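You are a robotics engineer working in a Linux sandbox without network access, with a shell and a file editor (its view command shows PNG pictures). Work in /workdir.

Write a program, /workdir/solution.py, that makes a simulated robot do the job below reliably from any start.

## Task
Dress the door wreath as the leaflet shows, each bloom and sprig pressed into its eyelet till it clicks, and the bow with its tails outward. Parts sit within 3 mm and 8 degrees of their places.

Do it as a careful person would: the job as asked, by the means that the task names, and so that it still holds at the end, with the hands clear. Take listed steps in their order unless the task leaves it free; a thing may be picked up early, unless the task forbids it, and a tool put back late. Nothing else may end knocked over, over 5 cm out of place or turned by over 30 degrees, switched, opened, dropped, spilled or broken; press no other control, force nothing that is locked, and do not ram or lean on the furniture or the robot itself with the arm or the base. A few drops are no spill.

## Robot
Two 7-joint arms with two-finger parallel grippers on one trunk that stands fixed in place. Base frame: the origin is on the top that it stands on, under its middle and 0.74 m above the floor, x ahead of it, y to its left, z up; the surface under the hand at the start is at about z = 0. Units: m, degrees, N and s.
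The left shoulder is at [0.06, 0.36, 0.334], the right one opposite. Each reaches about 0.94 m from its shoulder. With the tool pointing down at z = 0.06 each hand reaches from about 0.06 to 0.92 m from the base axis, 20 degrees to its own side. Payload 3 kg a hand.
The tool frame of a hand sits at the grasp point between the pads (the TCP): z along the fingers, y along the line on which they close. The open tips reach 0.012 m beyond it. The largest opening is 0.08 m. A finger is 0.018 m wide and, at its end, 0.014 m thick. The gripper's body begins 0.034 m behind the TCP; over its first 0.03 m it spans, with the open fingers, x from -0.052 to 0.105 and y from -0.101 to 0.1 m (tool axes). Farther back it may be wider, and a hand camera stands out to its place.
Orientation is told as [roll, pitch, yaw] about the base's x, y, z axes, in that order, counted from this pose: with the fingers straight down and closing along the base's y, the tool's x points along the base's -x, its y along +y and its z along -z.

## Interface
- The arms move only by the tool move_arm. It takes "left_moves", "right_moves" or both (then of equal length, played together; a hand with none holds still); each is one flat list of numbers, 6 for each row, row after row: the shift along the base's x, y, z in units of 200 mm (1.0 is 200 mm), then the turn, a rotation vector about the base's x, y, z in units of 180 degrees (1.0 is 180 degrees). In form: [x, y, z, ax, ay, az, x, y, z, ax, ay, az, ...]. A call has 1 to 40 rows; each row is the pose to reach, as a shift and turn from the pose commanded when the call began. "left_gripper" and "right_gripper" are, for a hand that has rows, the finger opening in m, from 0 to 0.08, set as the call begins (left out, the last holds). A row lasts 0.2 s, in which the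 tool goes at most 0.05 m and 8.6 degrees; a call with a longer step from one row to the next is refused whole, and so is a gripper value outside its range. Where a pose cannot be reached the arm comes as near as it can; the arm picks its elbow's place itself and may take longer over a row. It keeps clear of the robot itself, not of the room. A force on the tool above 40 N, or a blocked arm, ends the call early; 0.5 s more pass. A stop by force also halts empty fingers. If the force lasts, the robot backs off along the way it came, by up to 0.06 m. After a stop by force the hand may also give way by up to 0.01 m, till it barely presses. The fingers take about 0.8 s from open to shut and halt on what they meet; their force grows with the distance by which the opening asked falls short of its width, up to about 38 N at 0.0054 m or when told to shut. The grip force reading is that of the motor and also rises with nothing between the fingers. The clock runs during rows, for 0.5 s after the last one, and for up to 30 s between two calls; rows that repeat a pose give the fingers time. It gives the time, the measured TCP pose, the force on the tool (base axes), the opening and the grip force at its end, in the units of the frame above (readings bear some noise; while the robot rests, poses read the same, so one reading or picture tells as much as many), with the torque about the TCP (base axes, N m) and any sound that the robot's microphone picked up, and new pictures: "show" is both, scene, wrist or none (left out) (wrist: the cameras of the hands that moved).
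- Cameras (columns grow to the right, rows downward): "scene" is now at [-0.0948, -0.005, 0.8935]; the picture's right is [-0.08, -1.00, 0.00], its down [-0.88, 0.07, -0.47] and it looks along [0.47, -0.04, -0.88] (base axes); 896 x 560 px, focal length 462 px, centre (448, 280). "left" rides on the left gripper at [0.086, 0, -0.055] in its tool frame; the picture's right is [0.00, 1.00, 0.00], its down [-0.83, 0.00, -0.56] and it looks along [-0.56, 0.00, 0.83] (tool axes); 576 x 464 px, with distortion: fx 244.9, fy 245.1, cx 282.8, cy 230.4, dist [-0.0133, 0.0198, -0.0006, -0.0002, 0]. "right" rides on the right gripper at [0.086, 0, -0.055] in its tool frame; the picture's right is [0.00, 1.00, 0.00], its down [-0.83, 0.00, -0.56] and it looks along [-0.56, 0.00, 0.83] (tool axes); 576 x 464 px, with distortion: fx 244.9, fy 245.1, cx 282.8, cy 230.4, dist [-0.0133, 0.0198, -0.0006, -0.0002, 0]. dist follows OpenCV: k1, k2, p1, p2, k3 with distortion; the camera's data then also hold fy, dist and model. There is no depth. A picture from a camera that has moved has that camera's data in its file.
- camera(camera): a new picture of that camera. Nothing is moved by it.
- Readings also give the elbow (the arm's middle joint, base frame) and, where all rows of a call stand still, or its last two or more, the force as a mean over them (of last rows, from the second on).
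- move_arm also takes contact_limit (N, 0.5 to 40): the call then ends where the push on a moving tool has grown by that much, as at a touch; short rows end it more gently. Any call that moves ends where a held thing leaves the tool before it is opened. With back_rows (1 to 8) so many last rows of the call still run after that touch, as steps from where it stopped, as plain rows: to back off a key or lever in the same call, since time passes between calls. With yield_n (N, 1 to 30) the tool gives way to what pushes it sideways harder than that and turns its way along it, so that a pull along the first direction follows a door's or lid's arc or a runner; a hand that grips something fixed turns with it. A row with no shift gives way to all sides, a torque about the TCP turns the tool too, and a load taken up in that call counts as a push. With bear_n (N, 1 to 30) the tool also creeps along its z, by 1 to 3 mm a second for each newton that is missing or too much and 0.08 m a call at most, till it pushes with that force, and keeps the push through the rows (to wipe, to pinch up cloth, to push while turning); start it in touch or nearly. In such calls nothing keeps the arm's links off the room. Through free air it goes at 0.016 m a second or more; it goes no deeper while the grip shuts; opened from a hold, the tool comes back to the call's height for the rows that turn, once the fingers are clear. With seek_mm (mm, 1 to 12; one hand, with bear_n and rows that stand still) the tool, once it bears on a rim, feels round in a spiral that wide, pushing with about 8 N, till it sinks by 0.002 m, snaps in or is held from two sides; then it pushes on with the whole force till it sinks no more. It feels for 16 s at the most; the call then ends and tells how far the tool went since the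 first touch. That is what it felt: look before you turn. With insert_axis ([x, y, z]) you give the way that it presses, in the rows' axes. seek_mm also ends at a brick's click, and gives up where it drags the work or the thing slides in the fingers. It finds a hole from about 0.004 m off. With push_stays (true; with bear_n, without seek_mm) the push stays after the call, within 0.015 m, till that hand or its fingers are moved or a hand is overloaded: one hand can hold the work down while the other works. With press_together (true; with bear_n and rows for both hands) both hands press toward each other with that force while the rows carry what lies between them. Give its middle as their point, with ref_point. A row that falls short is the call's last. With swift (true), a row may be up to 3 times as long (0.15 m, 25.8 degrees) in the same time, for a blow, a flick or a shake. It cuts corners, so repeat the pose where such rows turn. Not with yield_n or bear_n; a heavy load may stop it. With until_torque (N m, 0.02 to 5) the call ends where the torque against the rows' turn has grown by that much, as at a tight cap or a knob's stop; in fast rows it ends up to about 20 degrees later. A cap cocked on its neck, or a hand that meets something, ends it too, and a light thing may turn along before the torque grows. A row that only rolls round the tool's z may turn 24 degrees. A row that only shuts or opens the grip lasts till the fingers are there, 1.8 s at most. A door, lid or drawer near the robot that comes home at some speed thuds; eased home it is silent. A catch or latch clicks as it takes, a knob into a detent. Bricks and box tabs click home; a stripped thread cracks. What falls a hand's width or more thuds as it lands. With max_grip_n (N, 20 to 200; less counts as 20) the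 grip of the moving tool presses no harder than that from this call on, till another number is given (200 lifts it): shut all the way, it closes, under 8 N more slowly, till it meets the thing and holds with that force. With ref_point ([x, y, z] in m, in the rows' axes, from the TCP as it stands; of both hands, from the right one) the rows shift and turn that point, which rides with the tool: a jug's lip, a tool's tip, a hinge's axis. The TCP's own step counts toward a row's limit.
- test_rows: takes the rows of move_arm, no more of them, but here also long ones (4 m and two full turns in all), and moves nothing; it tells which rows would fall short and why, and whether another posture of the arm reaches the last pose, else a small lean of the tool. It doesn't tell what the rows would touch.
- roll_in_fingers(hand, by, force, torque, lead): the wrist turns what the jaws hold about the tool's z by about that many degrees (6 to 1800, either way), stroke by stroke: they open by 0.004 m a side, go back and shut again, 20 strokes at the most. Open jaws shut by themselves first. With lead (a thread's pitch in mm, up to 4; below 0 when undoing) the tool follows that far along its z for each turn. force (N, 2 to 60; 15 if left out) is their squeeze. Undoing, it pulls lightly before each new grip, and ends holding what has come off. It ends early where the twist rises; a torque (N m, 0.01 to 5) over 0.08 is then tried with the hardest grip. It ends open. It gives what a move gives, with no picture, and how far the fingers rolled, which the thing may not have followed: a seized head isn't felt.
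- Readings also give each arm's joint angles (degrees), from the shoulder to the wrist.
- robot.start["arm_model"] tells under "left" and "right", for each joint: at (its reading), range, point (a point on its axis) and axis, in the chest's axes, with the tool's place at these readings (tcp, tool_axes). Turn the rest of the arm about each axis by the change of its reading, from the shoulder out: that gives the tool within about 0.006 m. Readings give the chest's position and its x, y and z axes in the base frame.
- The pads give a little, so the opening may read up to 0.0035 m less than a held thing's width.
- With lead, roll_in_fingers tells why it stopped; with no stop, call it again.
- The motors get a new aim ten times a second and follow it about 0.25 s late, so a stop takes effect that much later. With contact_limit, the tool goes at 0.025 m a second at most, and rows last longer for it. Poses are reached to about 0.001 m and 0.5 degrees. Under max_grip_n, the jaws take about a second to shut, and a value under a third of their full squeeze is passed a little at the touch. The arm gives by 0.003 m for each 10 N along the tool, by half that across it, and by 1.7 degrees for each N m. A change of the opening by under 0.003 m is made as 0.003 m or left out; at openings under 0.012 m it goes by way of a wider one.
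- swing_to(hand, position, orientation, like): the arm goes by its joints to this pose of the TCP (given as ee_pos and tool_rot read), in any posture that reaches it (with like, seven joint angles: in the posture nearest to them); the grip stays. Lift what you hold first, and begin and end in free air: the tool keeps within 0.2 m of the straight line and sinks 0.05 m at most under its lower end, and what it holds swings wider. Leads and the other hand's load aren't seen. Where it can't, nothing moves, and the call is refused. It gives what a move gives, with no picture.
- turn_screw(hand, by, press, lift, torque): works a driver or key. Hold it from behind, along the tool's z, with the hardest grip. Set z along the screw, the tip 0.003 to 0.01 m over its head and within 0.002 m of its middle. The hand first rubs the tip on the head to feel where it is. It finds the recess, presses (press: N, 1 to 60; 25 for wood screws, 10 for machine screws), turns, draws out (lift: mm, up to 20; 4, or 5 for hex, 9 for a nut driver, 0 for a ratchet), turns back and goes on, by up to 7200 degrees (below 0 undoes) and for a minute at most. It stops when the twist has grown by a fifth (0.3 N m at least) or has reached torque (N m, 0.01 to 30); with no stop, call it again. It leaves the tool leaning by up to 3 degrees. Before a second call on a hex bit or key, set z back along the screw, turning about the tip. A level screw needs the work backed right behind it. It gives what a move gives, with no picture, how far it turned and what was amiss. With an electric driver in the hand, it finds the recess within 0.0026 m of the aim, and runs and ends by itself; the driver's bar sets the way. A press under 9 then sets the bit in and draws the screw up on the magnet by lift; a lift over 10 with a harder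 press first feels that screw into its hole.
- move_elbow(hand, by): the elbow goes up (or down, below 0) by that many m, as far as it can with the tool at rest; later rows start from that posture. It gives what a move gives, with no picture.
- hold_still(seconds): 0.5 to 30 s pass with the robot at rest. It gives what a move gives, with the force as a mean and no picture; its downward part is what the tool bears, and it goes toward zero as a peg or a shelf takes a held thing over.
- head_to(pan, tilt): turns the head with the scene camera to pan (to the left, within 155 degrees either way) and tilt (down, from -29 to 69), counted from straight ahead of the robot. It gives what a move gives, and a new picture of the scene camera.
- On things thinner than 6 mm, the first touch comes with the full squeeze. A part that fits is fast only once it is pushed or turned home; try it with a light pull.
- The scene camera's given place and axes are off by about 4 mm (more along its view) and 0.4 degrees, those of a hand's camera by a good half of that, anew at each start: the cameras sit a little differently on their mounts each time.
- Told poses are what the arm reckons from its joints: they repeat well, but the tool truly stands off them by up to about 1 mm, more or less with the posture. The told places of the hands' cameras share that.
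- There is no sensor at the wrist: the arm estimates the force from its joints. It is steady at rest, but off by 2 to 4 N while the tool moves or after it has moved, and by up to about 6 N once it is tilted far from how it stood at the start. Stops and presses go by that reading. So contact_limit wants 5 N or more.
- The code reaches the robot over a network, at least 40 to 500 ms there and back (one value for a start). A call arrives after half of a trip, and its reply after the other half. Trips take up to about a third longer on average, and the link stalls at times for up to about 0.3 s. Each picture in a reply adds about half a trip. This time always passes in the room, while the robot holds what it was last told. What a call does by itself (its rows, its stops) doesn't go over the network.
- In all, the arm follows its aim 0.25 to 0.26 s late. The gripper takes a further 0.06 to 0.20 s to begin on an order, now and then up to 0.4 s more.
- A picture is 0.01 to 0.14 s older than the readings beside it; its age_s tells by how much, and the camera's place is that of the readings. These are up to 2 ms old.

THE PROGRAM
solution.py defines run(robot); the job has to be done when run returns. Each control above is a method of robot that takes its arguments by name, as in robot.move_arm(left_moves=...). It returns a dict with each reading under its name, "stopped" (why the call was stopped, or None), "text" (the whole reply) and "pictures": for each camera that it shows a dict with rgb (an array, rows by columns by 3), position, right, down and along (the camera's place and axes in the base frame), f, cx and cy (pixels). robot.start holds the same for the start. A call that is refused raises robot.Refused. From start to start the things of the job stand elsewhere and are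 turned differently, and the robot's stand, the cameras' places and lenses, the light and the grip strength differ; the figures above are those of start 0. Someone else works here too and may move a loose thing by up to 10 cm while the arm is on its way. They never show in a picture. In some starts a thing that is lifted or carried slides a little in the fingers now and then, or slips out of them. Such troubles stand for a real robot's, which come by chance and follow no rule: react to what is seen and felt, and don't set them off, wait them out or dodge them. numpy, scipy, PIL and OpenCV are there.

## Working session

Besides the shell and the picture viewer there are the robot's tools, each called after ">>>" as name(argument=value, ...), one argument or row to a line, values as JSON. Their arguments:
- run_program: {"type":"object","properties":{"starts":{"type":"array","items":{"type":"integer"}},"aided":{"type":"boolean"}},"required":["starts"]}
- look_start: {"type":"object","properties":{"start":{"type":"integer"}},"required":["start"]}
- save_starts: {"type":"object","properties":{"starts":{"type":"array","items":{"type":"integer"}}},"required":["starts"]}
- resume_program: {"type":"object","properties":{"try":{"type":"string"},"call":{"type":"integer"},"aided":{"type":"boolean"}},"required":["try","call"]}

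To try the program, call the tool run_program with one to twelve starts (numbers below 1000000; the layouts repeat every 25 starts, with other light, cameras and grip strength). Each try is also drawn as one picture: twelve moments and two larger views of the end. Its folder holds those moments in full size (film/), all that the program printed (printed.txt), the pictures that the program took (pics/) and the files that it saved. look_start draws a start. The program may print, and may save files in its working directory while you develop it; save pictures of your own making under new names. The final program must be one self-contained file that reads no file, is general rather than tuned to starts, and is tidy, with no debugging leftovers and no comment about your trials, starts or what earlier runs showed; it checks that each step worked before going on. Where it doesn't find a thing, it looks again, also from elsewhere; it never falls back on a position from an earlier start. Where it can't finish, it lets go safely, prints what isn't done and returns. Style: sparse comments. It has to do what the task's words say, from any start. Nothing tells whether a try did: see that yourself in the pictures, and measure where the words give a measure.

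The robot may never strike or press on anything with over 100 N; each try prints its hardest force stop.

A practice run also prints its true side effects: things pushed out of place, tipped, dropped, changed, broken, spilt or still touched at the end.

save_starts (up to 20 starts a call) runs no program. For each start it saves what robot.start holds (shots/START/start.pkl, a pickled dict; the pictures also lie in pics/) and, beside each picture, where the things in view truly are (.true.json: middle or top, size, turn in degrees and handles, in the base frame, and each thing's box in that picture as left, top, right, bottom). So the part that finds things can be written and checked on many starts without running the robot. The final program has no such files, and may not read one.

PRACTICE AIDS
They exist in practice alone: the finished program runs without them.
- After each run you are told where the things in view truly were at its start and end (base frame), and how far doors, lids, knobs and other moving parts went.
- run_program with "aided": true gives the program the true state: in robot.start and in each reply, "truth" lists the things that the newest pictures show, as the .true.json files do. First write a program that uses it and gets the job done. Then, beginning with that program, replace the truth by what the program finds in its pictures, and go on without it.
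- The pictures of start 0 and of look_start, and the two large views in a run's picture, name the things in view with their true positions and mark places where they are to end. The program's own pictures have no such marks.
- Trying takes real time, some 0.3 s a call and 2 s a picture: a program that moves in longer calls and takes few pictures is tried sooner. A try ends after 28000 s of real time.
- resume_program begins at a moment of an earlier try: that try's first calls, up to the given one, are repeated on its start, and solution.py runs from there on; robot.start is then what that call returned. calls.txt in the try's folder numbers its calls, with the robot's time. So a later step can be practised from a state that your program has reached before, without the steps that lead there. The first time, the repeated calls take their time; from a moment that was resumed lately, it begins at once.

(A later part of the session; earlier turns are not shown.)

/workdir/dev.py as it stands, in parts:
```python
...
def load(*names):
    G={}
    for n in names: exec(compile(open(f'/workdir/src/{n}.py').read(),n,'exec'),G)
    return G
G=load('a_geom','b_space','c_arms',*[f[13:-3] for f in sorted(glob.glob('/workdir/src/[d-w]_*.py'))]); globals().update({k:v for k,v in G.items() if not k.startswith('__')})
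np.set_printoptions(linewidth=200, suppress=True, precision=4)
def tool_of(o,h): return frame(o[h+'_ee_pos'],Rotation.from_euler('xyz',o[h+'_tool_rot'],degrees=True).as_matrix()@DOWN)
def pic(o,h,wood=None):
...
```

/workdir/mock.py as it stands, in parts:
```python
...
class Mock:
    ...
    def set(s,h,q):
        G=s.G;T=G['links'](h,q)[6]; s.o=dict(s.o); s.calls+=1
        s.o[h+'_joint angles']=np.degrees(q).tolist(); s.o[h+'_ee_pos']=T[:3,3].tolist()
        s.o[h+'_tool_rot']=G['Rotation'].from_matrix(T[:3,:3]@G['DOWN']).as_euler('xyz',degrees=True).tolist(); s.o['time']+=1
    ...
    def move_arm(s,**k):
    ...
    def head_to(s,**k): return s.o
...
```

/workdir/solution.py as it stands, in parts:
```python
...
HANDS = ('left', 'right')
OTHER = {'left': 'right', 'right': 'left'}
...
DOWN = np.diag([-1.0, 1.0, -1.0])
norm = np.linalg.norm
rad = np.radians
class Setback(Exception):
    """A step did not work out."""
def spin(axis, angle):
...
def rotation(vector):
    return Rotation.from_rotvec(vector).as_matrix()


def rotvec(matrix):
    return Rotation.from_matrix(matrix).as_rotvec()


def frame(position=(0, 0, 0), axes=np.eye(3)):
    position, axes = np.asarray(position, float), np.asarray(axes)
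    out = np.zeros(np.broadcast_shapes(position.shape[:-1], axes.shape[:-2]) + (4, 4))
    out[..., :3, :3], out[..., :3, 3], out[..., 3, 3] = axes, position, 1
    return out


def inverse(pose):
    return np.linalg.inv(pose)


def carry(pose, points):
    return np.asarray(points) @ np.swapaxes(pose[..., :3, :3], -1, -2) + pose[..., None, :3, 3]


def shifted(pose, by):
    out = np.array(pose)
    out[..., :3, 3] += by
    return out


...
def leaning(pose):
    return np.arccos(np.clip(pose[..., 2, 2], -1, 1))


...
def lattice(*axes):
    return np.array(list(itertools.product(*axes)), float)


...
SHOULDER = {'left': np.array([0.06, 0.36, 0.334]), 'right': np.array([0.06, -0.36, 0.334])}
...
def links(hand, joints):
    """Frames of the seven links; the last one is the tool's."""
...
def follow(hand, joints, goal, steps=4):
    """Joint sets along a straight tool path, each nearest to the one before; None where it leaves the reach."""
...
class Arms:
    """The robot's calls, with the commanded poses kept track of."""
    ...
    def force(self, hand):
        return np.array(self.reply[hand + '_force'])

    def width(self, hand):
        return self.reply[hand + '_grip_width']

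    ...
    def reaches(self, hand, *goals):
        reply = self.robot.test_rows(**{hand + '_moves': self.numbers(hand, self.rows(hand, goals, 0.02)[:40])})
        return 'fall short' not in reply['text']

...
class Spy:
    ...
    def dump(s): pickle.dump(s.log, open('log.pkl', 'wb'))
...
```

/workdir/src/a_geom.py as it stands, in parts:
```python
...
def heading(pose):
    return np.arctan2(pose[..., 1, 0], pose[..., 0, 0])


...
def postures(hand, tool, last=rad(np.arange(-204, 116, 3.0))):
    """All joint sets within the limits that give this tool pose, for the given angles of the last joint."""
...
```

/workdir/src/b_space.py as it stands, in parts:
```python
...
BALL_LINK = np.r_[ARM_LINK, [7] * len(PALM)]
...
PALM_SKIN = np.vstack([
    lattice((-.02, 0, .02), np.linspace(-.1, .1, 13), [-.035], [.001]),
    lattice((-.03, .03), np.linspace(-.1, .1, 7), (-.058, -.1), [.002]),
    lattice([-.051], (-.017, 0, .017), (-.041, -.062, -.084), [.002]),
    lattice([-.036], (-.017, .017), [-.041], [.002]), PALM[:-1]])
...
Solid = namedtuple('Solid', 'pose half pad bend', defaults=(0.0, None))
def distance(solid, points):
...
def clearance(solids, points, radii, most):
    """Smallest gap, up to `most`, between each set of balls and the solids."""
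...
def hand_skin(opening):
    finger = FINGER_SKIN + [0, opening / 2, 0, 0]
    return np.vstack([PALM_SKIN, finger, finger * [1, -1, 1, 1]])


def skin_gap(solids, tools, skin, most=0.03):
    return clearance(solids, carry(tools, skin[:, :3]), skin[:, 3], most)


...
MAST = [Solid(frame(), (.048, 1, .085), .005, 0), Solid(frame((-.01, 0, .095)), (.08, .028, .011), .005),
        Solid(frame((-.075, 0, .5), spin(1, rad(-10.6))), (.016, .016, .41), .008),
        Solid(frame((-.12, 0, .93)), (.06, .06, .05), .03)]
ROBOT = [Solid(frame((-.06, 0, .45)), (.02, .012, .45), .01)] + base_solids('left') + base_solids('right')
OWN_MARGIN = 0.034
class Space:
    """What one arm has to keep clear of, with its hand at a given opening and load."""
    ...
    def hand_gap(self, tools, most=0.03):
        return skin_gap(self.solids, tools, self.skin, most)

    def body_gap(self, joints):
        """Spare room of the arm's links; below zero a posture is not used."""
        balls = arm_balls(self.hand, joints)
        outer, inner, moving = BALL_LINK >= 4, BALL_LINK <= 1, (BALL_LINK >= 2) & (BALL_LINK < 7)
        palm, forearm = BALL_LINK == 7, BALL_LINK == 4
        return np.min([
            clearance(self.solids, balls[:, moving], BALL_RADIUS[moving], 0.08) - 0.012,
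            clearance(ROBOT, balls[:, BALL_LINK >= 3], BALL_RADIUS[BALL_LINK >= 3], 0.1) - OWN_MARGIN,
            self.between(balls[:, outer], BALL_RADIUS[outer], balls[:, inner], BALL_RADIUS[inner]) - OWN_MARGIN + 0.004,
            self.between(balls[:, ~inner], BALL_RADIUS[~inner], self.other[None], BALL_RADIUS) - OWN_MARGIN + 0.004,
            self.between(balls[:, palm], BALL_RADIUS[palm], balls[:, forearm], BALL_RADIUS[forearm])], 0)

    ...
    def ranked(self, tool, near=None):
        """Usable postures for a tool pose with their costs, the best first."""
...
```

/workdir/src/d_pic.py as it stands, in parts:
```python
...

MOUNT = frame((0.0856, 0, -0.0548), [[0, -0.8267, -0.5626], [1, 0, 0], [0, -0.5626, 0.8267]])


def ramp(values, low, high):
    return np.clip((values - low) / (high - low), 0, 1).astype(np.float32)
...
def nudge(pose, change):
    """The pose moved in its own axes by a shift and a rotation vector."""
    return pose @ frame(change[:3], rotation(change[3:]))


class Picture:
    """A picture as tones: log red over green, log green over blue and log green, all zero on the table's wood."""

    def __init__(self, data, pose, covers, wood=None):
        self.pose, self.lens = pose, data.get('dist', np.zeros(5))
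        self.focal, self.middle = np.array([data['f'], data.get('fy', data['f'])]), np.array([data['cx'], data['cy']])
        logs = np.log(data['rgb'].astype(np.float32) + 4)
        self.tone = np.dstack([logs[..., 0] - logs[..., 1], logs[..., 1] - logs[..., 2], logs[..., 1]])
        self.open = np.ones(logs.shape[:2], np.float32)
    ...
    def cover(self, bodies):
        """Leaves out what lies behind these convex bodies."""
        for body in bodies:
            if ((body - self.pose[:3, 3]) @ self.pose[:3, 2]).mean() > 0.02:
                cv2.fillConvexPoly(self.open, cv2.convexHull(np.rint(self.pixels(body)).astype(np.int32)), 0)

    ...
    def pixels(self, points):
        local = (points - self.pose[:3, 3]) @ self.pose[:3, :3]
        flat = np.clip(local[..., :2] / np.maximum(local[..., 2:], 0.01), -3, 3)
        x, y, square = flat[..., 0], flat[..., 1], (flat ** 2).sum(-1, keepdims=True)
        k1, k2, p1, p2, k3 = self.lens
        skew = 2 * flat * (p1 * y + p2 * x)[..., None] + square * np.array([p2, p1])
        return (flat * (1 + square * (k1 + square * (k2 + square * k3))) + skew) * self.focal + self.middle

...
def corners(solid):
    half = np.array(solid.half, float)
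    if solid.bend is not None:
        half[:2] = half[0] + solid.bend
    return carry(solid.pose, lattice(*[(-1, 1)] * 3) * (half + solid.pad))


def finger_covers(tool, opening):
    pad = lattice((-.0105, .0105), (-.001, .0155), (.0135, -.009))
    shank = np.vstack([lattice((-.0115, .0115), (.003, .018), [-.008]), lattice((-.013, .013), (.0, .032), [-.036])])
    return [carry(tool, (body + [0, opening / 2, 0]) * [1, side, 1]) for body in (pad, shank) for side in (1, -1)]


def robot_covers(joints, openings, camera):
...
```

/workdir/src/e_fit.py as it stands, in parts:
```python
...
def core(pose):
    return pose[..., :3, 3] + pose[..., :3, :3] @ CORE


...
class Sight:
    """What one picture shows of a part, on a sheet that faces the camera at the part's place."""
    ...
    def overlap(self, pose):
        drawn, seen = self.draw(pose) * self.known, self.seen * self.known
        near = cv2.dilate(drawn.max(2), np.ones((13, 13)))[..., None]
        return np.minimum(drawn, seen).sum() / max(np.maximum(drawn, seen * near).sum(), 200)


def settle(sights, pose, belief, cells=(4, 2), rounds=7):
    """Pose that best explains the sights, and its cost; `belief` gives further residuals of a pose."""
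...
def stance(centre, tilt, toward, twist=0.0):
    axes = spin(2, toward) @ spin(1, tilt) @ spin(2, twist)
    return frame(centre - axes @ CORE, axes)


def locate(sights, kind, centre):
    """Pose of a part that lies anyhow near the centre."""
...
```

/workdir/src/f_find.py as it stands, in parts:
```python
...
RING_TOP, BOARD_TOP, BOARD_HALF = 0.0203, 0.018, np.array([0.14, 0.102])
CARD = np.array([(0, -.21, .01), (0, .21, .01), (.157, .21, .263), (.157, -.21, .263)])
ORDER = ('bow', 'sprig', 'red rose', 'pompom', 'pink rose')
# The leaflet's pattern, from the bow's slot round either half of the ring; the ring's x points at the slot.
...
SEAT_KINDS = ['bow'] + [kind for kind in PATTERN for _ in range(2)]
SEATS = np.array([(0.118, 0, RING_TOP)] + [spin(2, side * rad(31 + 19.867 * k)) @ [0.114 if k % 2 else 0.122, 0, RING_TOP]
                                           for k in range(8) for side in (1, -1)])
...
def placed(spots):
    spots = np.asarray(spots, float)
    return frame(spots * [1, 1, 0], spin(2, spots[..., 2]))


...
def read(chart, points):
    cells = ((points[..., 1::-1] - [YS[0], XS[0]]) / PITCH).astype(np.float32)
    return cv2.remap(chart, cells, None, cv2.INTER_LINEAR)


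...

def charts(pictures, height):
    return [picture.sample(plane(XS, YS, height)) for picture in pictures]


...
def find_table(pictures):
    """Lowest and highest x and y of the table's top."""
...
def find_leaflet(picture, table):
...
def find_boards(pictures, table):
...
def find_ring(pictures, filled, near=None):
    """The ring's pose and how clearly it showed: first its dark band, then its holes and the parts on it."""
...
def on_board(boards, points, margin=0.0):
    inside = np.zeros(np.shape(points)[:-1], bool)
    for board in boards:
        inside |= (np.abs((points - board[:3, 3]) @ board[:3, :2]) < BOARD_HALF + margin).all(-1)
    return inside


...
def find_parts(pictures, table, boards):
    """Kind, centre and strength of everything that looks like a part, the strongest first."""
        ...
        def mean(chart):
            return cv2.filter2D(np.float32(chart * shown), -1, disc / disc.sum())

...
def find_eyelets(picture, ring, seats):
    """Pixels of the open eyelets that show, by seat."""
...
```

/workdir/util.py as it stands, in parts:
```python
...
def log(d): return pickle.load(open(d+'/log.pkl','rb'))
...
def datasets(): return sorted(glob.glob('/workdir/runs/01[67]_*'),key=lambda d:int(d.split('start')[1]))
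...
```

```bash
cd /workdir && sed -i 's/SEATS = np.array(\[(0.118, 0, RING_TOP)\]/SEATS = np.array([(0.119, 0, RING_TOP)]/' src/f_find.py && python - <<'EOF'
s=open('/workdir/src/d_pic.py').read()
s=s.replace("MOUNT = frame((0.0856, 0, -0.0548), [[0, -0.8267, -0.5626], [1, 0, 0], [0, -0.5626, 0.8267]])\n\n\n","")
s=s.replace("class Picture:",'''def camera_pose(data):
    return frame(data['position'], Rotation.from_matrix(np.stack([data['right'], data['down'], data['along']], 1)).as_matrix())


class Picture:''')
open('/workdir/src/d_pic.py','w').write(s)
s=open('/workdir/dev.py').read()
s=s.replace("def tool_of(","MOUNT = frame((0.0856, 0, -0.0548), [[0, -0.8267, -0.5626], [1, 0, 0], [0, -0.5626, 0.8267]])\ndef tool_of(")
open('/workdir/dev.py','w').write(s)
s=open('/workdir/src/b_space.py').read()
s=s.replace('''        palm, forearm = BALL_LINK == 7, BALL_LINK == 4
        return np.min([
''','''        palm, forearm = BALL_LINK == 7, BALL_LINK == 4
        return np.min([
            skin_gap(ROBOT, links(self.hand, joints)[6], self.skin[len(PALM_SKIN):], 0.1) - OWN_MARGIN + 0.002,
''')
open('/workdir/src/b_space.py','w').write(s)
EOF
cat > src/g_world.py <<'EOF'


# ---------------------------------------------------------------- what is known of the table

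STEM_LENGTH, SEATED_DEPTH, BOARD_FLOOR = 0.012, 0.0118, 0.006


class Part:
    def __init__(self, kind, centre, pose=None):
        self.kind, self.centre, self.pose = kind, centre, pose

    def place(self, pose):
        self.centre, self.pose = core(pose), pose

    def solid(self):
        if self.pose is None:
            radius = 0.034 if self.kind == 'bow' else 0.013
            return Solid(frame((*self.centre[:2], 0.022)), (radius, 1, 0.018), 0.009, 0)
        if self.kind == 'bow':
            return Solid(self.pose @ frame((0, 0.012, 0.0215)), (0.0335, 0.022, 0.0075), 0.002)
        return Solid(self.pose @ frame((0, 0, 0.027)), (0.0105, 1, 0.006), 0.008, 0)

    def hull(self):
        return corners(self.solid()) if self.pose is None else carry(self.pose @ frame(CORE), (OUTLINE[self.kind] - CORE) * 1.15)


class World:
    def __init__(self):
        self.table = self.leaflet = self.ring = None
        self.boards, self.parts, self.filled, self.false = [], [], set(), []

    def card(self):
        return carry(self.leaflet, CARD.mean(0) + (CARD - CARD.mean(0)) * 1.06)

    def free(self, kind=None):
        return [seat for seat, name in enumerate(SEAT_KINDS) if seat not in self.filled and kind in (None, name)]

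    def seat(self, seat, turn=0.0):
        """Pose of a part that sits home; the bow's tails point away from the ring's middle."""
        return self.ring @ frame(SEATS[seat] - SEATED_DEPTH * Z, spin(2, np.asarray(turn) - np.pi / 2))

    def seated(self):
        return [Part(SEAT_KINDS[seat], core(self.seat(seat)), self.seat(seat)) for seat in self.filled]

    def floor(self, points):
        return BOARD_TOP * on_board(self.boards, points)

    def room(self):
        """The table, the walls along its far and right edges, the space under the ceiling and the leaflet."""
        far, right = min(self.table[1, 0], self.leaflet[0, 3] + 0.19), self.table[0, 1]
        slope = CARD[3] - CARD[0]
        card = self.leaflet @ frame(CARD.mean(0), spin(1, np.arctan2(slope[0], slope[2]))) @ frame((0.1, 0, 0))
        return [Solid(frame((0, 0, -1)), (2, 2, 1)), Solid(frame((far + 1, 0, 0)), (1, 2, 2), 0.012),
                Solid(frame((0, right - 1, 0)), (2, 1, 2), 0.012), Solid(frame((far + 0.77, 0, 1.68)), (1, 2, 1), 0.01),
                Solid(card, (0.1, 0.21, norm(slope) / 2), 0.012)]

    def things(self, but=None):
        return ([Solid(self.ring @ frame((0, 0, 0.01)), (0.023, 1, 0.0103), 0, 0.116)] +
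                [Solid(board @ frame((0, 0, 0.008)), (*BOARD_HALF, 0.009), 0.001) for board in self.boards] +
                [part.solid() for part in self.parts + self.seated() if part is not but])

    def take_stock(self, pictures):
        """Lists the parts that are not on the ring yet."""
        taken = [part.centre for part in self.seated()]
        finds = [find for find in find_parts(pictures, self.table, self.boards)
                 if all(norm(find.centre - centre) > 0.03 for centre in taken) and
                 not (0 in self.filled and find.kind == 'red rose' and distance(self.seated_bow(), find.centre) < 0.008) and
                 all(kind != find.kind or norm(find.centre - centre) > 0.02 for kind, centre in self.false)]
        self.parts = []
        if 0 not in self.filled:
            reds = [find for find in finds if find.kind == 'red rose' and
                    all(kind != 'bow' or norm(find.centre - centre) > 0.02 for kind, centre in self.false)]
            for bow in sorted(reds, key=lambda find: find.strength - max(find.length - 0.046, 0) / 0.02)[:1]:
                twins = [find for find in reds if norm(find.centre - bow.centre) < 0.05 and abs(find.length - bow.length) < 0.004]
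                self.parts.append(Part('bow', np.mean([find.centre for find in twins], 0)))
                finds = [find for find in finds if not any(find is twin for twin in twins)]
        for kind in ('red rose', 'pink rose', 'sprig', 'pompom'):
            same = [find for find in finds if find.kind == kind and all(norm(find.centre - part.centre) > 0.03 for part in self.parts)]
            if kind == 'pompom':
                same.sort(key=lambda find: 0.4 * (abs(norm((find.centre - self.ring[:3, 3])[:2]) - 0.116) < 0.04) - find.strength)
            self.parts += [Part(kind, find.centre) for find in same[:len(self.free(kind))]]

    def seated_bow(self):
        return Part('bow', None, self.seat(0)).solid()
EOF
cat > src/h_job.py <<'EOF'


# ---------------------------------------------------------------- the job

HOVER, NEAR = 0.075, 0.035
OPENING = {kind: 0.08 if kind == 'bow' else 0.056 for kind in ORDER}
WIDTH = {kind: 0.07 if kind == 'bow' else 0.035 for kind in ORDER}
OVERHEAD = Solid(frame((0, 0, -1)), (2, 2, 1.055))
Stop = namedtuple('Stop', 'cost tool joints index')


def pointing(position, yaw=0.0, pitch=0.0):
    """A tool that points down, turned about the vertical and leant so that its camera rises."""
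    return frame(position, spin(2, yaw) @ spin(1, pitch) @ DOWN)


def rest_pose(hand):
    return pointing((0.27, SHOULDER[hand][1], 0.5), 0, rad(15))


def grips(kind):
    """Tool poses in a part's frame that hold it by its head, and their lean from its axis."""
    turns = (90, 270) if kind == 'bow' else range(0, 360, 15)
    turn, lean, back = lattice(rad(turns), rad(np.arange(-170, 180, 10 if kind != 'bow' else 5)), (0, 0.004)).T
    axes = spin(2, turn) @ spin(1, lean) @ DOWN
    return frame([0, 0, 0.029 if kind != 'bow' else 0.027] - back[:, None] * axes[:, :, 2], axes), lean, back


def slant(tools):
    return np.arccos(np.clip(-tools[..., 2, 2], -1, 1))


class Job:
    def __init__(self, robot):
        self.robot, self.arms, self.world = robot, Arms(robot), World()
        self.mount = {hand: inverse(self.arms.tool(hand)) @ camera_pose(robot.start['pictures'][hand]) for hand in HANDS}
        self.wood, self.hand, self.held, self.grip = {}, None, None, None
        self.shunned = []

    # Looking

    def picture(self, camera, reply=None):
        arms = self.arms
        data = (reply or arms.reply)['pictures'][camera]
        covers = robot_covers({hand: arms.joints(hand) for hand in HANDS}, {hand: arms.width(hand) for hand in HANDS}, camera)
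        pose = camera_pose(data)
        if camera in HANDS:
            pose = arms.tool(camera) @ self.mount[camera]
            covers += finger_covers(arms.tool(camera), arms.width(camera))
        if self.world.leaflet is not None:
            covers.append(self.world.card())
        picture = Picture(data, pose, covers, self.wood.get(camera))
        self.wood[camera] = picture.wood
        return picture

    def overview(self):
        """Pictures of the whole table, from the head and both resting hands."""
        self.use(None)
        pictures = [self.picture('scene', self.robot.head_to(pan=0, tilt=65))]
        self.arms.reply = self.robot.move_arm(left_moves=[0.0] * 6, right_moves=[0.0] * 6, show='wrist')
        return pictures + [self.picture(hand) for hand in HANDS]

    def survey(self):
        world, pictures = self.world, self.overview()
        if world.table is None:
            world.table = find_table(pictures)
        world.leaflet = find_leaflet(pictures[0], world.table)
        for picture in pictures:
            picture.cover([world.card()])
        world.boards = find_boards(pictures, world.table)
        if world.ring is None:
            world.ring = find_ring(pictures, world.filled)[0]
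        world.take_stock(pictures)

    def viewpoint(self, hands, target, used, reach=0.17):
        """Moves a hand so that its camera sees the target from a side not yet used; None if there is none."""
        options = []
        for hand in hands:
            space, near = self.space(hand), self.arms.joints(hand)
            for yaw in rad(np.arange(-180, 180, 30)):
                for pitch, length in ((0, 1), (-15, 1.15), (20, 1.15), (0, 1.4), (40, 1.3)):
                    axes = pointing((0, 0, 0), yaw, rad(pitch))
                    eye = axes @ self.mount[hand]
                    sightline = eye[:3, :3] @ [0, -0.07, 1]
                    tool = shifted(axes, target - eye[:3, 3] - reach * length * sightline)
                    new = min([norm(sightline - (target - old) / norm(target - old)) for old in used], default=1)
                    if new < 0.4 or space.hand_gap(tool) < 0.015:
                        continue
                    joints, costs = space.ranked(tool, near)
                    if len(joints):
                        options.append((costs[0] + 0.6 * (hand != self.hand) + length - 2 * min(new, 0.85), hand, joints[0]))
                        break
        for _, hand, joints in sorted(options, key=lambda option: option[0])[:1]:
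            self.travel(hand, joints)
            self.arms.go(hand, show='wrist')
            return self.picture(hand)

    def calibrate(self):
        """Finds the ring and how each camera sits on its hand, from the eyelets seen from three sides."""
        world, seen = self.world, []
        for hand in HANDS:
            used = []
            for _ in range(3):
                picture = self.viewpoint([hand], carry(world.ring, [[0, 0, RING_TOP]])[0], used, 0.21)
                if picture:
                    used.append(picture.pose[:3, 3])
                    ring = find_ring([picture], world.filled, world.ring)[0]
                    seen.append((hand, picture, picture.pose, find_eyelets(picture, ring, world.free()[1:])))
        if sum(len(eyelets) >= 6 for *_, eyelets in seen) < 4:
            raise Setback('the ring does not show clearly')

        def residuals(x):
            ring, out = world.ring @ placed(x[12:]), [x[:12] / np.tile([0.003] * 3 + [0.006] * 3, 2) * 0.5]
            for hand, picture, pose, eyelets in seen:
                picture.pose = nudge(pose, x[6 * HANDS.index(hand):][:6])
                out += [picture.pixels(carry(ring, SEATS)[seat]) - pixel for seat, pixel in eyelets.items()]
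            return np.concatenate(out)

        fit = least_squares(residuals, np.zeros(15), loss='soft_l1', f_scale=0.7, x_scale=1e-3)
        self.mount = {hand: nudge(self.mount[hand], fit.x[6 * i:][:6]) for i, hand in enumerate(HANDS)}
        world.ring = world.ring @ placed(fit.x[12:])
        return fit

    def check_ring(self, picture, seat):
        """Corrects the ring's pose by the eyelets round a seat."""
        world = self.world
        eyelets = find_eyelets(picture, world.ring, [other for other in world.free() if other])
        if not eyelets:
            return False

        def residuals(x):
            seats = carry(world.ring @ placed(x), SEATS)
            return np.concatenate([x / [0.005, 0.005, 0.01]] + [
                (picture.pixels(seats[other]) - pixel) / (0.4 + 8 * norm(SEATS[other] - SEATS[seat])) for other, pixel in eyelets.items()])

        world.ring = world.ring @ placed(least_squares(residuals, np.zeros(3), loss='cauchy', f_scale=2, x_scale=1e-3).x)
        return len(eyelets)

    def sights(self, pictures, part, pitch=0.0007):
        covers = [other.hull() for other in self.world.parts + self.world.seated()
                  if other is not part and (other.kind == 'sprig' or other.kind[-3:] == part.kind[-3:] or other.kind == 'bow' or part.kind == 'bow')]
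        return [Sight(picture, part.kind, part.centre, 0.062 if part.kind == 'bow' else 0.044, covers, pitch) for picture in pictures]

    def spot(self, picture, part):
        """Moves a part's centre to where this picture shows it."""
        world = self.world
        kind = 'red rose' if part.kind == 'bow' else part.kind
        finds = [find for find in find_parts([picture], world.table, world.boards) if find.kind == kind and
                 norm(find.centre - part.centre) < 0.035]
        if not finds:
            raise Setback('the %s is not where it was seen' % part.kind)
        part.centre = np.mean([find.centre for find in finds[:2 if part.kind == 'bow' else 1]], 0)

    def measure(self, pictures, part):
        """Sets a resting part's pose from close pictures."""
        sights = self.sights(pictures, part)
        pose = locate(sights, part.kind, part.centre)
        if leaning(pose) < rad(22) and (part.kind != 'bow' or on_board(self.world.boards, pose[:3, 3], -0.01)):
            height = BOARD_FLOOR * on_board(self.world.boards, pose[:3, 3], 0.012)
            pose = settle(sights, pose, lambda trial: np.r_[150 * trial[:2, 2], 8000 * (trial[2, 3] - height)], [2])[0]
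        fits = [sight.overlap(pose) for sight in sights]
        if fits[-1] < 0.4:
            raise Setback('the %s does not show where it should be' % part.kind)
        part.place(pose)
        return fits

    def feel(self, picture):
        """Updates how the held part sits in the fingers."""
        tool, part, before = self.arms.tool(self.hand), self.held, inverse(self.grip)
        part.place(tool @ before)
        sights = self.sights([picture], part, 0.00045)
        into = inverse(tool)

        def belief(trial):
            now = into @ trial
            turn = rotvec(now[:3, :3] @ before[:3, :3].T)
            shift = (now - before)[:3] @ np.r_[CORE, 1]
            return np.r_[shift * [1500, 0, 3000], 8000 * core(now)[1], turn * [40, 20, 40]]

        pose = settle(sights, part.pose, belief, (8, 4, 2))[0]
        self.grip = inverse(pose) @ tool
        part.place(pose)
        picture.cover([part.hull()])
        return sights[0].overlap(pose)

    # Moving

    def skin(self, hand, opening=None):
        skin = hand_skin(opening or self.arms.width(hand))
        if self.held and hand == self.hand:
            points = carry(inverse(self.grip), OUTLINE[self.held.kind][::3])
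            skin = np.vstack([skin, np.c_[points, np.full(len(points), 0.002)]])
        return skin

    def space(self, hand, solids=None, skin=None):
        other = OTHER[hand]
        joints = self.rest[other] if other == self.hand else self.arms.joints(other)
        return Space(hand, self.world.room() + ([OVERHEAD] if solids is None else solids), joints,
                     self.skin(hand) if skin is None else skin)

    def use(self, hand):
        """Makes this the working hand; the other one rests out of the way."""
        if self.hand not in (None, hand):
            self.arms.travel(self.space(self.hand), self.rest[self.hand])
        self.hand = hand

    def travel(self, hand, joints):
        self.use(hand)
        self.arms.travel(self.space(hand), joints)

    def stops(self, space, tools, costs, margin, tries=12):
        """The best of these tool poses that the arm can come straight down to, with the joints above it."""
        gaps = space.hand_gap(tools, 0.012)
        costs = np.where(gaps > margin, costs + 0.004 / (np.maximum(gaps, 0) + 0.002), np.inf)
        near, found = self.arms.joints(space.hand), []
        for index in costs.argsort():
            if np.isinf(costs[index]) or len(found) >= tries or (found and costs[index] > min(found)[0] - 0.8):
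                break
            options, strains = space.ranked(tools[index], near)
            for joints, strain in list(zip(options, strains))[:12:4]:
                path = follow(space.hand, joints, shifted(tools[index], HOVER * Z), 3)
                if path is not None and space.body_gap(path).min() > 0:
                    found.append((costs[index] + strain, index, path[-1]))
                    break
        return [Stop(cost, tools[index], joints, index) for cost, index, joints in sorted(found)[:1]]

    # Planning

    def plan_seat(self, hand, kind, grip):
        world = self.world
        turns = [0.0] if kind == 'bow' else rad(np.arange(0, 360, 10))
        seats = [(seat, turn) for seat in world.free(kind) for turn in turns]
        tools = np.array([world.seat(seat, turn) for seat, turn in seats]) @ grip
        space = self.space(hand, world.things(self.held), hand_skin(min(WIDTH[kind] + 0.008, 0.08)))
        return [(stop, *seats[stop.index]) for stop in self.stops(space, tools, np.zeros(len(tools)), 0.0015)]

    def plan_grip(self, part):
        """Hand and grip for a part: one that can seat it if there is any, else one that can stand it up."""
        all_grips, lean, back = grips(part.kind)
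        tools = part.pose @ all_grips
        clear = skin_gap([part.solid()], tools, PALM_SKIN) > 0.001
        usable = clear & (slant(tools) < rad(62))
        for tool in self.shunned:
            usable &= np.abs(tools - tool).max((1, 2)) > 0.2
        costs = 1.2 * ((lean + rad(10)) / rad(30)) ** 2 / (1 + np.abs(lean)) + 60 * back + 1.5 * slant(tools) ** 2
        costs += 2 * np.maximum(np.maximum(lean - rad(45), -lean - rad(25)), 0) / rad(10)
        plans = []
        for hand in HANDS:
            space = self.space(hand, self.world.things(part), hand_skin(OPENING[part.kind]))
            left = usable.copy()
            for attempt in range(6):
                indices = np.flatnonzero(left)
                stops = self.stops(space, tools[indices], costs[indices], 0.002) if left.any() else []
                if not stops:
                    break
                index = indices[stops[0].index]
                seats = self.plan_seat(hand, part.kind, all_grips[index]) if abs(lean[index]) < rad(62) else []
                cost = stops[0].cost + 0.5 * (hand != self.hand) + (seats[0][0].cost if seats else 12)
                plans.append((cost, hand, all_grips[index], stops[0]))
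                left &= lean != lean[index]
                if seats or abs(lean[index]) > rad(62):
                    break
        if not plans:
            raise Setback('the %s is out of reach' % part.kind)
        return min(plans, key=lambda plan: plan[0])[1:]

    # Steps

    def pick(self, part):
        arms, world, pictures = self.arms, self.world, []
        if not on_board(world.boards, part.centre, -0.012) or part.kind == 'bow' or part.pose is not None:
            for _ in range(2):
                picture = self.viewpoint(HANDS, part.centre, [old.pose[:3, 3] for old in pictures])
                if picture:
                    self.spot(picture, part)
                    pictures.append(picture)
        if pictures:
            self.measure(pictures, part)
        else:
            part.pose = stance(part.centre * [1, 1, 0] + (BOARD_FLOOR + CORE[2]) * Z, 0, 0)
        for _ in range(3):
            planned = part.pose
            hand, grip, stop = self.plan_grip(part)
            if abs(arms.width(hand) - OPENING[part.kind]) > 0.003:
                arms.go(hand, opening=OPENING[part.kind])
            self.travel(hand, stop.joints)
            arms.go(hand, shifted(stop.tool, HOVER * Z), show='wrist')
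            pictures.append(self.picture(hand))
            if len(pictures) == 1:
                self.spot(pictures[0], part)
            self.measure(pictures, part)
            if norm(core(planned) - part.centre) < 0.012 and planned[:3, 2] @ part.pose[:3, 2] > np.cos(rad(8)):
                break

        def target():
            pose = part.pose
            if part.kind != 'bow':
                swing = np.cross(planned[:3, 2], pose[:3, 2])
                pose = frame(pose[:3, 3], rotation(swing) @ planned[:3, :3])
            return pose @ grip

        if not arms.reaches(hand, shifted(target(), NEAR * Z), target()):
            self.shunned.append(stop.tool)
            raise Setback('the %s arm does not get down to the %s' % (hand, part.kind))
        arms.go(hand, shifted(target(), NEAR * Z), show='wrist', step=0.02)
        pictures.append(self.picture(hand))
        self.measure(pictures, part)
        tool = target()
        if not arms.go(hand, shifted(tool, 0.028 * Z), tool, step=0.005, contact_limit=8):
            self.shunned.append(stop.tool)
            arms.go(hand, shifted(arms.aim[hand], HOVER * Z))
            raise Setback('the %s hand touched something beside the %s' % (hand, part.kind))
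        arms.go(hand, opening=0)
        if abs(arms.width(hand) - WIDTH[part.kind]) > 0.007:
            arms.go(hand, opening=OPENING[part.kind])
            arms.go(hand, shifted(tool, HOVER * Z))
            raise Setback('the fingers missed the %s' % part.kind)
        self.held, self.grip = part, inverse(part.pose) @ arms.tool(hand)
        world.parts.remove(part)
        arms.go(hand, shifted(tool, 0.016 * Z), step=0.006)
        arms.go(hand, shifted(tool, HOVER * Z), show='wrist')
        self.check_hold()
        self.feel(self.picture(hand))

    def check_hold(self):
        if self.held and self.arms.width(self.hand) < 0.02:
            kind, self.held = self.held.kind, None
            raise Setback('the %s slipped out of the fingers' % kind)

    def let_go(self):
        arms, hand = self.arms, self.hand
        arms.go(hand, opening=min(arms.width(hand) + 0.009, 0.08), hold=1)
        self.held = None
        arms.go(hand, shifted(arms.aim[hand], 0.025 * Z), step=0.008)
        arms.go(hand, shifted(arms.aim[hand], (HOVER - 0.025) * Z), show='wrist')

    def insert(self, stop, seat, turn):
        """Presses the held part into its eyelet; true if it clicked."""
        arms, world, hand = self.arms, self.world, self.hand
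        self.travel(hand, stop.joints)
        axes = world.seat(seat, turn)[:3, :3]

        def above(height):
            pose = arms.aim[hand] @ inverse(self.grip)
            upright = axes if self.held.kind == 'bow' else rotation(np.cross(pose[:3, 2], Z)) @ pose[:3, :3]
            return frame(carry(world.ring, SEATS)[seat] + height * Z, upright) @ self.grip

        for height in (0.045, 0.012):
            arms.go(hand, above(height), show='wrist')
            self.check_hold()
            picture = self.picture(hand)
            self.feel(picture)
            if not self.check_ring(picture, seat) and height > 0.03:
                raise Setback('the eyelets do not show')
        arms.go(hand, above(0.004), step=0.005)
        heard = ''
        if not arms.go(hand, above(-0.0045), step=0.003, contact_limit=7):
            self.check_hold()
            arms.go(hand, hold=1, bear_n=8, seek_mm=4, insert_axis=[0, 0, -1])
            heard += arms.reply['text']
        if 'snap' not in heard:
            home = above(-SEATED_DEPTH - 0.0015)
            arms.go(hand, shifted(arms.aim[hand], (home[2, 3] - arms.aim[hand][2, 3]) * Z), step=0.003, contact_limit=28)
            heard += arms.reply['text']
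        arms.go(hand, shifted(arms.tool(hand), 0.0003 * Z))
        if 'snap' not in heard:
            arms.go(hand, shifted(arms.aim[hand], 0.06 * Z), step=0.008)
            return False
        world.filled.add(seat)
        self.let_go()
        return True

    def set_down(self):
        """Puts the held part on a clear spot, as nearly upright as the hand can turn it."""
        arms, world, hand, part = self.arms, self.world, self.hand, self.held
        spots = lattice(np.arange(0.1, world.table[1, 0] - 0.1, 0.03), np.arange(world.table[0, 1] + 0.12, world.table[1, 1] - 0.1, 0.03), [0])
        spots[:, 2] = world.floor(spots)
        level = np.where(spots[:, 2] > 0, on_board(world.boards, spots, -0.045), True)
        room = clearance(world.room()[1:] + world.things() + MAST + ROBOT, (spots + 0.012 * Z * (1 + 8 * (spots[:, 2:] > 0)))[:, None], np.zeros(1), 0.15)
        parts = clearance([other.solid() for other in world.parts + world.seated()], (spots + 0.02 * Z)[:, None], np.zeros(1), 0.15)
        room = np.minimum(room, parts)
        reach = np.array([norm((spots - SHOULDER[side])[:, :2], axis=1) for side in HANDS])
        worth = np.minimum(room, 0.11) * 30 - 4 * np.abs(reach[HANDS.index(hand)] - 0.38) - 0.5 * norm(spots - part.centre, axis=1) - 9 * ~level
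        best = worth.argsort()[::-1][:6]
        held = inverse(self.grip)
        options = lattice(best, rad(np.arange(-180, 180, 20)), rad(np.arange(-35, 56, 5)))
        lean = np.arctan2(held[0, 2], -held[2, 2])
        options = np.vstack([options, lattice(best, rad(np.arange(-180, 180, 20)), [lean])])
        index = options[:, 0].astype(int)
        tools = pointing(spots[index], options[:, 1], options[:, 2])
        poses = tools @ held
        lowest = carry(poses, OUTLINE[part.kind])[..., 2].min(-1)
        tools = shifted(tools, np.c_[spots[index, :2] - core(poses)[:, :2], spots[index, 2] - lowest])
        tilt = leaning(poses)
        costs = worth.max() - worth[index] + np.where(tilt < rad(4), 0, 5 + 4 * np.abs(tilt - rad(48)))
        space = self.space(hand, world.things(), hand_skin(min(WIDTH[part.kind] + 0.01, 0.08)))
        for stop in self.stops(space, tools, costs, 0.0015):
            self.travel(hand, stop.joints)
            arms.go(hand, shifted(stop.tool, 0.012 * Z))
            self.check_hold()
            arms.go(hand, shifted(stop.tool, -0.002 * Z), step=0.002, contact_limit=6)
            arms.go(hand, shifted(arms.tool(hand), 0.0003 * Z))
            part.place(arms.tool(hand) @ held)
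            self.let_go()
            world.parts.append(part)
            return
        raise Setback('no room to set the %s down' % part.kind)

    def fit(self, part):
        for _ in range(4):
            self.pick(part)
            for _ in range(3):
                plans = self.plan_seat(self.hand, part.kind, self.grip)
                if not plans:
                    break
                if self.insert(*plans[0]):
                    return
            self.set_down()
        raise Setback('the %s does not go in' % part.kind)

    def prepare(self):
        arms = self.arms
        for hand in HANDS:
            arms.go(hand, pointing((0.38, np.clip(arms.aim[hand][1, 3], -0.36, 0.5), 0.34)), rest_pose(hand), step=0.04,
                    opening=OPENING['sprig'])
        self.rest = {hand: arms.joints(hand) for hand in HANDS}
        self.survey()
        self.calibrate()

    def dress(self):
        world, setbacks = self.world, 0
        self.prepare()
        for kind in ORDER:
            while world.free(kind):
                try:
                    parts = [part for part in world.parts if part.kind == kind]
                    if not parts:
                        raise Setback('no %s in sight' % kind)
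                    self.fit(min(parts, key=lambda part: (on_board(world.boards, part.centre, -0.012),
                                                          (part.centre[1] > world.ring[1, 3]) != (self.hand == 'left'))))
                except Setback as setback:
                    print('Setback:', setback)
                    setbacks += 1
                    if setbacks > 6:
                        raise
                    self.check_hold()
                    if self.held:
                        self.set_down()
                    self.survey()
        self.use(None)


def run(robot):
    Job(robot).dress()
EOF
cat > src/x_dev.py <<'EOF'


import pickle, time, traceback
np.set_printoptions(linewidth=200, suppress=True, precision=4)
class Spy:
    def __init__(s, robot):
        s.r = robot; s.start = robot.start; s.Refused = robot.Refused; s.log = []; s.tag = ''; s.last = robot.start; s.n = 0
    def __getattr__(s, name):
        f = getattr(s.r, name)
        def call(**k):
            s.n += 1
            try:
                o = f(**k)
            except s.Refused as x:
                print('   #%d REFUSED' % s.n, name, x, np.round(k.get('like', 0))); raise
            ex = [l for l in o['text'].split('\n') if not l.startswith(('time', 'left_', 'right_', 'chest', 'head pan', 'left joints', 'right joints', 'every row'))]
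            if ex and ex != ['heard: snap']: LOG('   #%d !' % s.n, name, [e[:150] for e in ex])
            if 'time' in o: s.last = o
            return o
        return call
LOGF = open('dev.txt', 'w')
def LOG(*a): print(*a, file=LOGF, flush=True)
REC = []
def mm(v): return np.round(np.asarray(v) * 1e3, 1)
def wrap(cls, name, after):
    f = getattr(cls, name)
    def g(self, *a, **k):
        t = time.process_time(); before = getattr(self, 'grip', None), getattr(getattr(self, 'world', 0), 'ring', None)
        try: out = f(self, *a, **k)
        except Setback as x:
            LOG('  %s: Setback %s' % (name, x)); raise
        s = after(self, out, before, *a)
        if s: LOG('#%d t%.0f %s (%.1fs) %s' % (self.robot.n, self.robot.last['time'], name, time.process_time() - t, s))
        return out
    setattr(cls, name, g)
def near_truth(J, p):
    T = [t for t in J.robot.last.get('truth', []) if not any(k in t['name'] for k in ('ring', 'board', 'leaflet'))]
    return min(T, key=lambda t: norm(t['centre'] - p)) if T else None
MID = {'bow': (0, .012, .0155), 'red rose': (0, 0, .0205), 'pink rose': (0, 0, .0205), 'sprig': (0, 0, .0185), 'pompom': (0, 0, .0185)}
def versus(J, part):
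    c = carry(part.pose, [MID[part.kind]])[0]; t = near_truth(J, c)
    return 'tilt %.0f' % np.degrees(leaning(part.pose)) + (' /%d err %s' % (t['tilt'], mm(c - t['centre'])) if t and norm(c - t['centre']) < .03 else '')
_pic = Job.picture
def picture(self, camera, reply=None):
    p = _pic(self, camera, reply); o = reply or self.arms.reply
    p.id = len(REC); d = o['pictures'][camera]
    REC.append(dict(n=self.robot.n, camera=camera, data={**d, 'rgb': cv2.imencode('.png', d['rgb'])[1]}, pose=p.pose, wood=p.wood, open=cv2.imencode('.png', np.uint8(p.open))[1],
                    tool=self.arms.tool(camera) if camera in HANDS else None, width=self.arms.width(camera) if camera in HANDS else None, truth=o.get('truth'), notes=[]))
    return p
Job.picture = picture
def a_measure(J, out, b, pictures, part):
    REC[pictures[-1].id]['notes'].append(('measure', part.kind, part.pose, [p.id for p in pictures]))
    return '%s %s at %s fits %s pic %d' % (part.kind, versus(J, part), mm(part.centre).astype(int), np.round(out, 2), pictures[-1].id)
def a_feel(J, out, b, picture):
    g, g0 = inverse(J.grip), inverse(b[0]); REC[picture.id]['notes'].append(('feel', J.held.kind, J.held.pose, J.arms.tool(J.hand) @ g0))
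    return '%s tip moved %s core %s turn %.1f fit %.2f w %.1f pic %d' % (versus(J, J.held), mm((g - g0)[:3, 3]), mm(core(g) - core(g0)), np.degrees(np.arccos(min(1, g[:3, 2] @ g0[:3, 2]))), out, J.arms.width(J.hand) * 1e3, picture.id)
wrap(Job, 'measure', a_measure); wrap(Job, 'feel', a_feel)
wrap(Job, 'check_ring', lambda J, o, b, p, seat: 'n %s seat %d moved %s' % (o, seat, mm(carry(J.world.ring, SEATS)[seat, :2] - carry(b[1], SEATS)[seat, :2])))
wrap(Job, 'calibrate', lambda J, o, b: 'x %s px %.2f n %d' % (mm(o.x), np.median(np.abs(o.fun[12:])), len(o.fun) // 2 - 6))
wrap(Job, 'survey', lambda J, o, b: ' '.join('%s%s' % (p.kind[:3], mm(p.centre[:2]).astype(int)) for p in J.world.parts if not on_board(J.world.boards, p.centre, -.012)) + ' n=%d' % len(J.world.parts))
def lean_of(g): return np.degrees(np.arctan2(inverse(g)[0, 2], -inverse(g)[2, 2]))
wrap(Job, 'plan_grip', lambda J, o, b, part: '%s lean %.0f slant %.0f cost %.1f q %s' % (o[0], lean_of(o[1]), np.degrees(slant(o[2].tool)), o[2].cost, np.degrees(o[2].joints).astype(int)))
wrap(Job, 'insert', lambda J, o, b, stop, seat, turn: '%s seat %d %s cost %.1f ==========' % (o, seat, SEAT_KINDS[seat], stop.cost))
wrap(Job, 'set_down', lambda J, o, b: 'at %s tilt %.0f' % (mm(J.world.parts[-1].centre), np.degrees(leaning(J.world.parts[-1].pose))))
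_go = Arms.go
def go(self, hand, *goals, **k):
    a = self.aim[hand]; ok = _go(self, hand, *goals, **k)
    if 'contact_limit' in k or 'bear_n' in k:
        LOG('      go %s ok %s off %s F %s %s' % ({x: k[x] for x in ('contact_limit', 'seek_mm') if x in k}, ok, mm(self.tool(hand)[:3, 3] - (goals[-1] if goals else a)[:3, 3]), self.force(hand), 'snap' * ('snap' in self.reply['text'])))
    return ok
Arms.go = go
_run = run
def run(robot):
    r = Spy(robot)
    try: _run(r)
    except Exception: LOG(traceback.format_exc()); print(traceback.format_exc()[-600:])
    LOG('END t', r.last['time'], 'calls', r.n)
    pickle.dump(REC, open('rec.pkl', 'wb'))
EOF
cat > build.py <<'EOF'
import sys,glob
fs=sorted(glob.glob('/workdir/src/[a-w]_*.py'))+['/workdir/src/'+f+'.py' for f in sys.argv[1:]]
open('/workdir/solution.py','w').write(''.join(open(f).read() for f in fs))
EOF
cat > m.py <<'EOF'
import runpy,sys,time,os,pickle,glob
from mock import Mock
from util import log
os.chdir('/tmp');G=runpy.run_path('/workdir/solution.py'); t=time.time()
n=int(sys.argv[1]) if len(sys.argv)>1 else 0
L=log(glob.glob(f'/workdir/runs/01[67]_start{n}')[0])
m=Mock(G,n); J=G['Job'](G['Spy'](m)); np=G['np']
o=dict(L[1][1]); o['pictures']={**o['pictures'],**L[0][1]['pictures']}; m.o=o; J.arms.reply=o
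J.rest={h:J.arms.joints(h) for h in G['HANDS']}; J.arms.aim={h:J.arms.tool(h) for h in G['HANDS']}
J.survey()
fits=[f for f in pickle.load(open('/workdir/fits.pkl','rb')) if f[0].endswith('start%d'%n)]
W=J.world
for kind in G['ORDER']:
  for part in [p for p in W.parts if p.kind==kind]:
    f=[f for f in fits if np.linalg.norm(G['core'](f[3])-part.centre)<.03 and (f[1]['tilt']>10 or kind=='bow')]
    ob=G['on_board'](W.boards,part.centre,-.012)
    part.pose=f[0][3] if f else G['stance'](part.centre*[1,1,0]+[0,0,.025+.006*ob],0,0,np.pi/2*(kind=='bow'))
    part.pose[2,3]+=max(0,-G['carry'](part.pose,G['OUTLINE'][kind])[:,2].min())
    try:
        hand,grip,stop=J.plan_grip(part); J.travel(hand,stop.joints); J.held,J.grip=part,grip; W.parts.remove(part)
        pl=J.plan_seat(hand,kind,grip)
        if pl: J.travel(hand,pl[0][0].joints); W.filled.add(pl[0][1]); G['LOG']('   seat',kind,pl[0][1],round(pl[0][0].cost,1))
        else: m.o[hand+'_grip_width']=.035; J.arms.reply=m.o; J.set_down(); W.parts.remove(part); W.filled.add(W.free(kind)[0])
        J.held=None
    except G['Setback'] as x: print(kind,x); J.held=None
print('cpu',time.time()-t); print(open('/tmp/dev.txt').read())
EOF
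python build.py x_dev && python m.py 0
```

```text
sprig no room to set the sprig down
sprig the sprig is out of reach
red rose the red rose is out of reach
cpu 13.140406131744385
#2 t11 survey (2.3s) red[164 272] pin[ 188 -302] spr[340 464] spr[ 258 -422] pom[ 180 -218] n=17
#2 t11 plan_grip (0.1s) right lean -5 slant 5 cost 1.4 q [  54   62    5   52    0   67 -123]
   seat bow 0 1.1
#5 t14 plan_grip (0.1s) left lean 160 slant 9 cost 35.0 q [ -3  -5 -16 169  19  19  40]
  set_down: Setback no room to set the sprig down
  plan_grip: Setback the sprig is out of reach
#8 t17 plan_grip (0.3s) left lean -10 slant 10 cost 1.5 q [   8   -1    1  158    3   33 -172]
   seat sprig 1 1.1
#10 t19 plan_grip (0.3s) left lean -10 slant 10 cost 1.4 q [ 79  46 -20  85   6  53 105]
   seat sprig 9 0.9
#12 t21 plan_grip (0.3s) left lean -10 slant 10 cost 1.3 q [ 80  36 -23 103   5  45 102]
   seat red rose 3 1.1
#14 t23 plan_grip (0.5s) left lean -10 slant 10 cost 1.4 q [ 79  22  -8 125 -11  26  65]
   seat red rose 15 1.2
#17 t26 plan_grip (0.5s) right lean -10 slant 10 cost 1.3 q [66 61 -3 56  0 52 21]
   seat red rose 4 1.0
  plan_grip: Setback the red rose is out of reach
#23 t32 plan_grip (0.3s) right lean -10 slant 10 cost 1.3 q [ 72  33  -6 105 -10  40  90]
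   seat pompom 6 1.1
#25 t34 plan_grip (0.6s) right lean -10 slant 10 cost 1.3 q [ 41  45  34  94 -19  45 -69]
   seat pompom 13 1.0
#27 t36 plan_grip (0.5s) left lean -10 slant 10 cost 1.1 q [ 48  30  28 118  -6  34 -86]
   seat pompom 5 1.2
#32 t41 plan_grip (0.3s) left lean -10 slant 10 cost 1.2 q [ 55  44  15  89 -19  38  20]
   seat pompom 14 1.0
#35 t44 plan_grip (0.4s) left lean -10 slant 10 cost 1.3 q [  57   39    7   93    5   51 -119]
   seat pink rose 7 1.0
#37 t46 plan_grip (0.7s) left lean -20 slant 20 cost 2.0 q [ 30  56  53  96 -30  48 -75]
   seat pink rose 8 1.5
#41 t50 plan_grip (0.8s) left lean -10 slant 10 cost 2.0 q [ 26   6  23 154 151 -25 -44]
   seat pink rose 11 1.0
#43 t52 plan_grip (0.3s) left lean -10 slant 10 cost 1.7 q [  20  -12  -11  171    7   28 -147]
   seat pink rose 12 1.1
```

```bash
cd /workdir && cat > t.py <<'EOF'
from dev import *
d=datasets()[0];L=log(d);P=list(survey(L).values())
W=World();W.table=find_table(P);W.leaflet=find_leaflet(P[0],W.table)
for p in P:p.cover([W.card()])
W.boards=find_boards(P,W.table);W.ring=find_ring(P,[])[0];W.take_stock(P)
rest={h:rad(L[1][1][h+'_joint angles']) for h in HANDS}
def why(part,hand):
    g,lean,back=grips(part.kind);tools=part.pose@g
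    sp=Space(hand,W.room()+W.things(part),rest[OTHER[hand]],hand_skin(.056))
    gap=sp.hand_gap(tools); ok=(gap>.002)&(slant(tools)<rad(62))
    print(part.kind,hand,ok.sum())
    rows=[]
    for i in np.flatnonzero(ok):
        q=postures(hand,tools[i])
        if not len(q): continue
        b=sp.body_gap(q); k=b.argmax()
        if b[k]>-.006:
            res=[]
            for hgt in (.03,.05,.075):
                p=follow(hand,q[k],shifted(tools[i],hgt*Z),3); res.append(None if p is None else round(sp.body_gap(p).min()*1e3))
            rows.append((round(b[k]*1e3),round(np.degrees(lean[i])),back[i],round(np.degrees(heading(tools[i]))),round(np.degrees(slant(tools[i]))),res,np.degrees(q[k]).astype(int).tolist()))
    for r in sorted(rows,key=lambda r:-r[0])[:8]: print(r)
    print(len(rows),'min |lean|',min([abs(r[1]) for r in rows if r[0]>0],default=None))
p=min(W.parts,key=lambda p:norm(p.centre[:2]-(.161,.269))); p.place(stance(np.array([.161,.269,.025]),0,0))
why(p,'left');why(p,'right')
f=[f for f in pickle.load(open('fits.pkl','rb')) if f[0]==d and f[1]['tilt']>10]
p=min(W.parts,key=lambda p:norm(p.centre[:2]-(.264,-.423))); p.place([x[3] for x in f if x[3][1,3]<0][0]); print(p.pose)
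why(p,'right')
EOF
python t.py
```

```text
red rose left 62
0 min |lean| None
red rose right 62
0 min |lean| None
[[-0.959   0.2697  0.0867  0.261 ]
 [ 0.2786  0.8431  0.4599 -0.4311]
 [ 0.0509  0.4653 -0.8837  0.0333]
 [ 0.      0.      0.      1.    ]]
sprig right 0
0 min |lean| None
```

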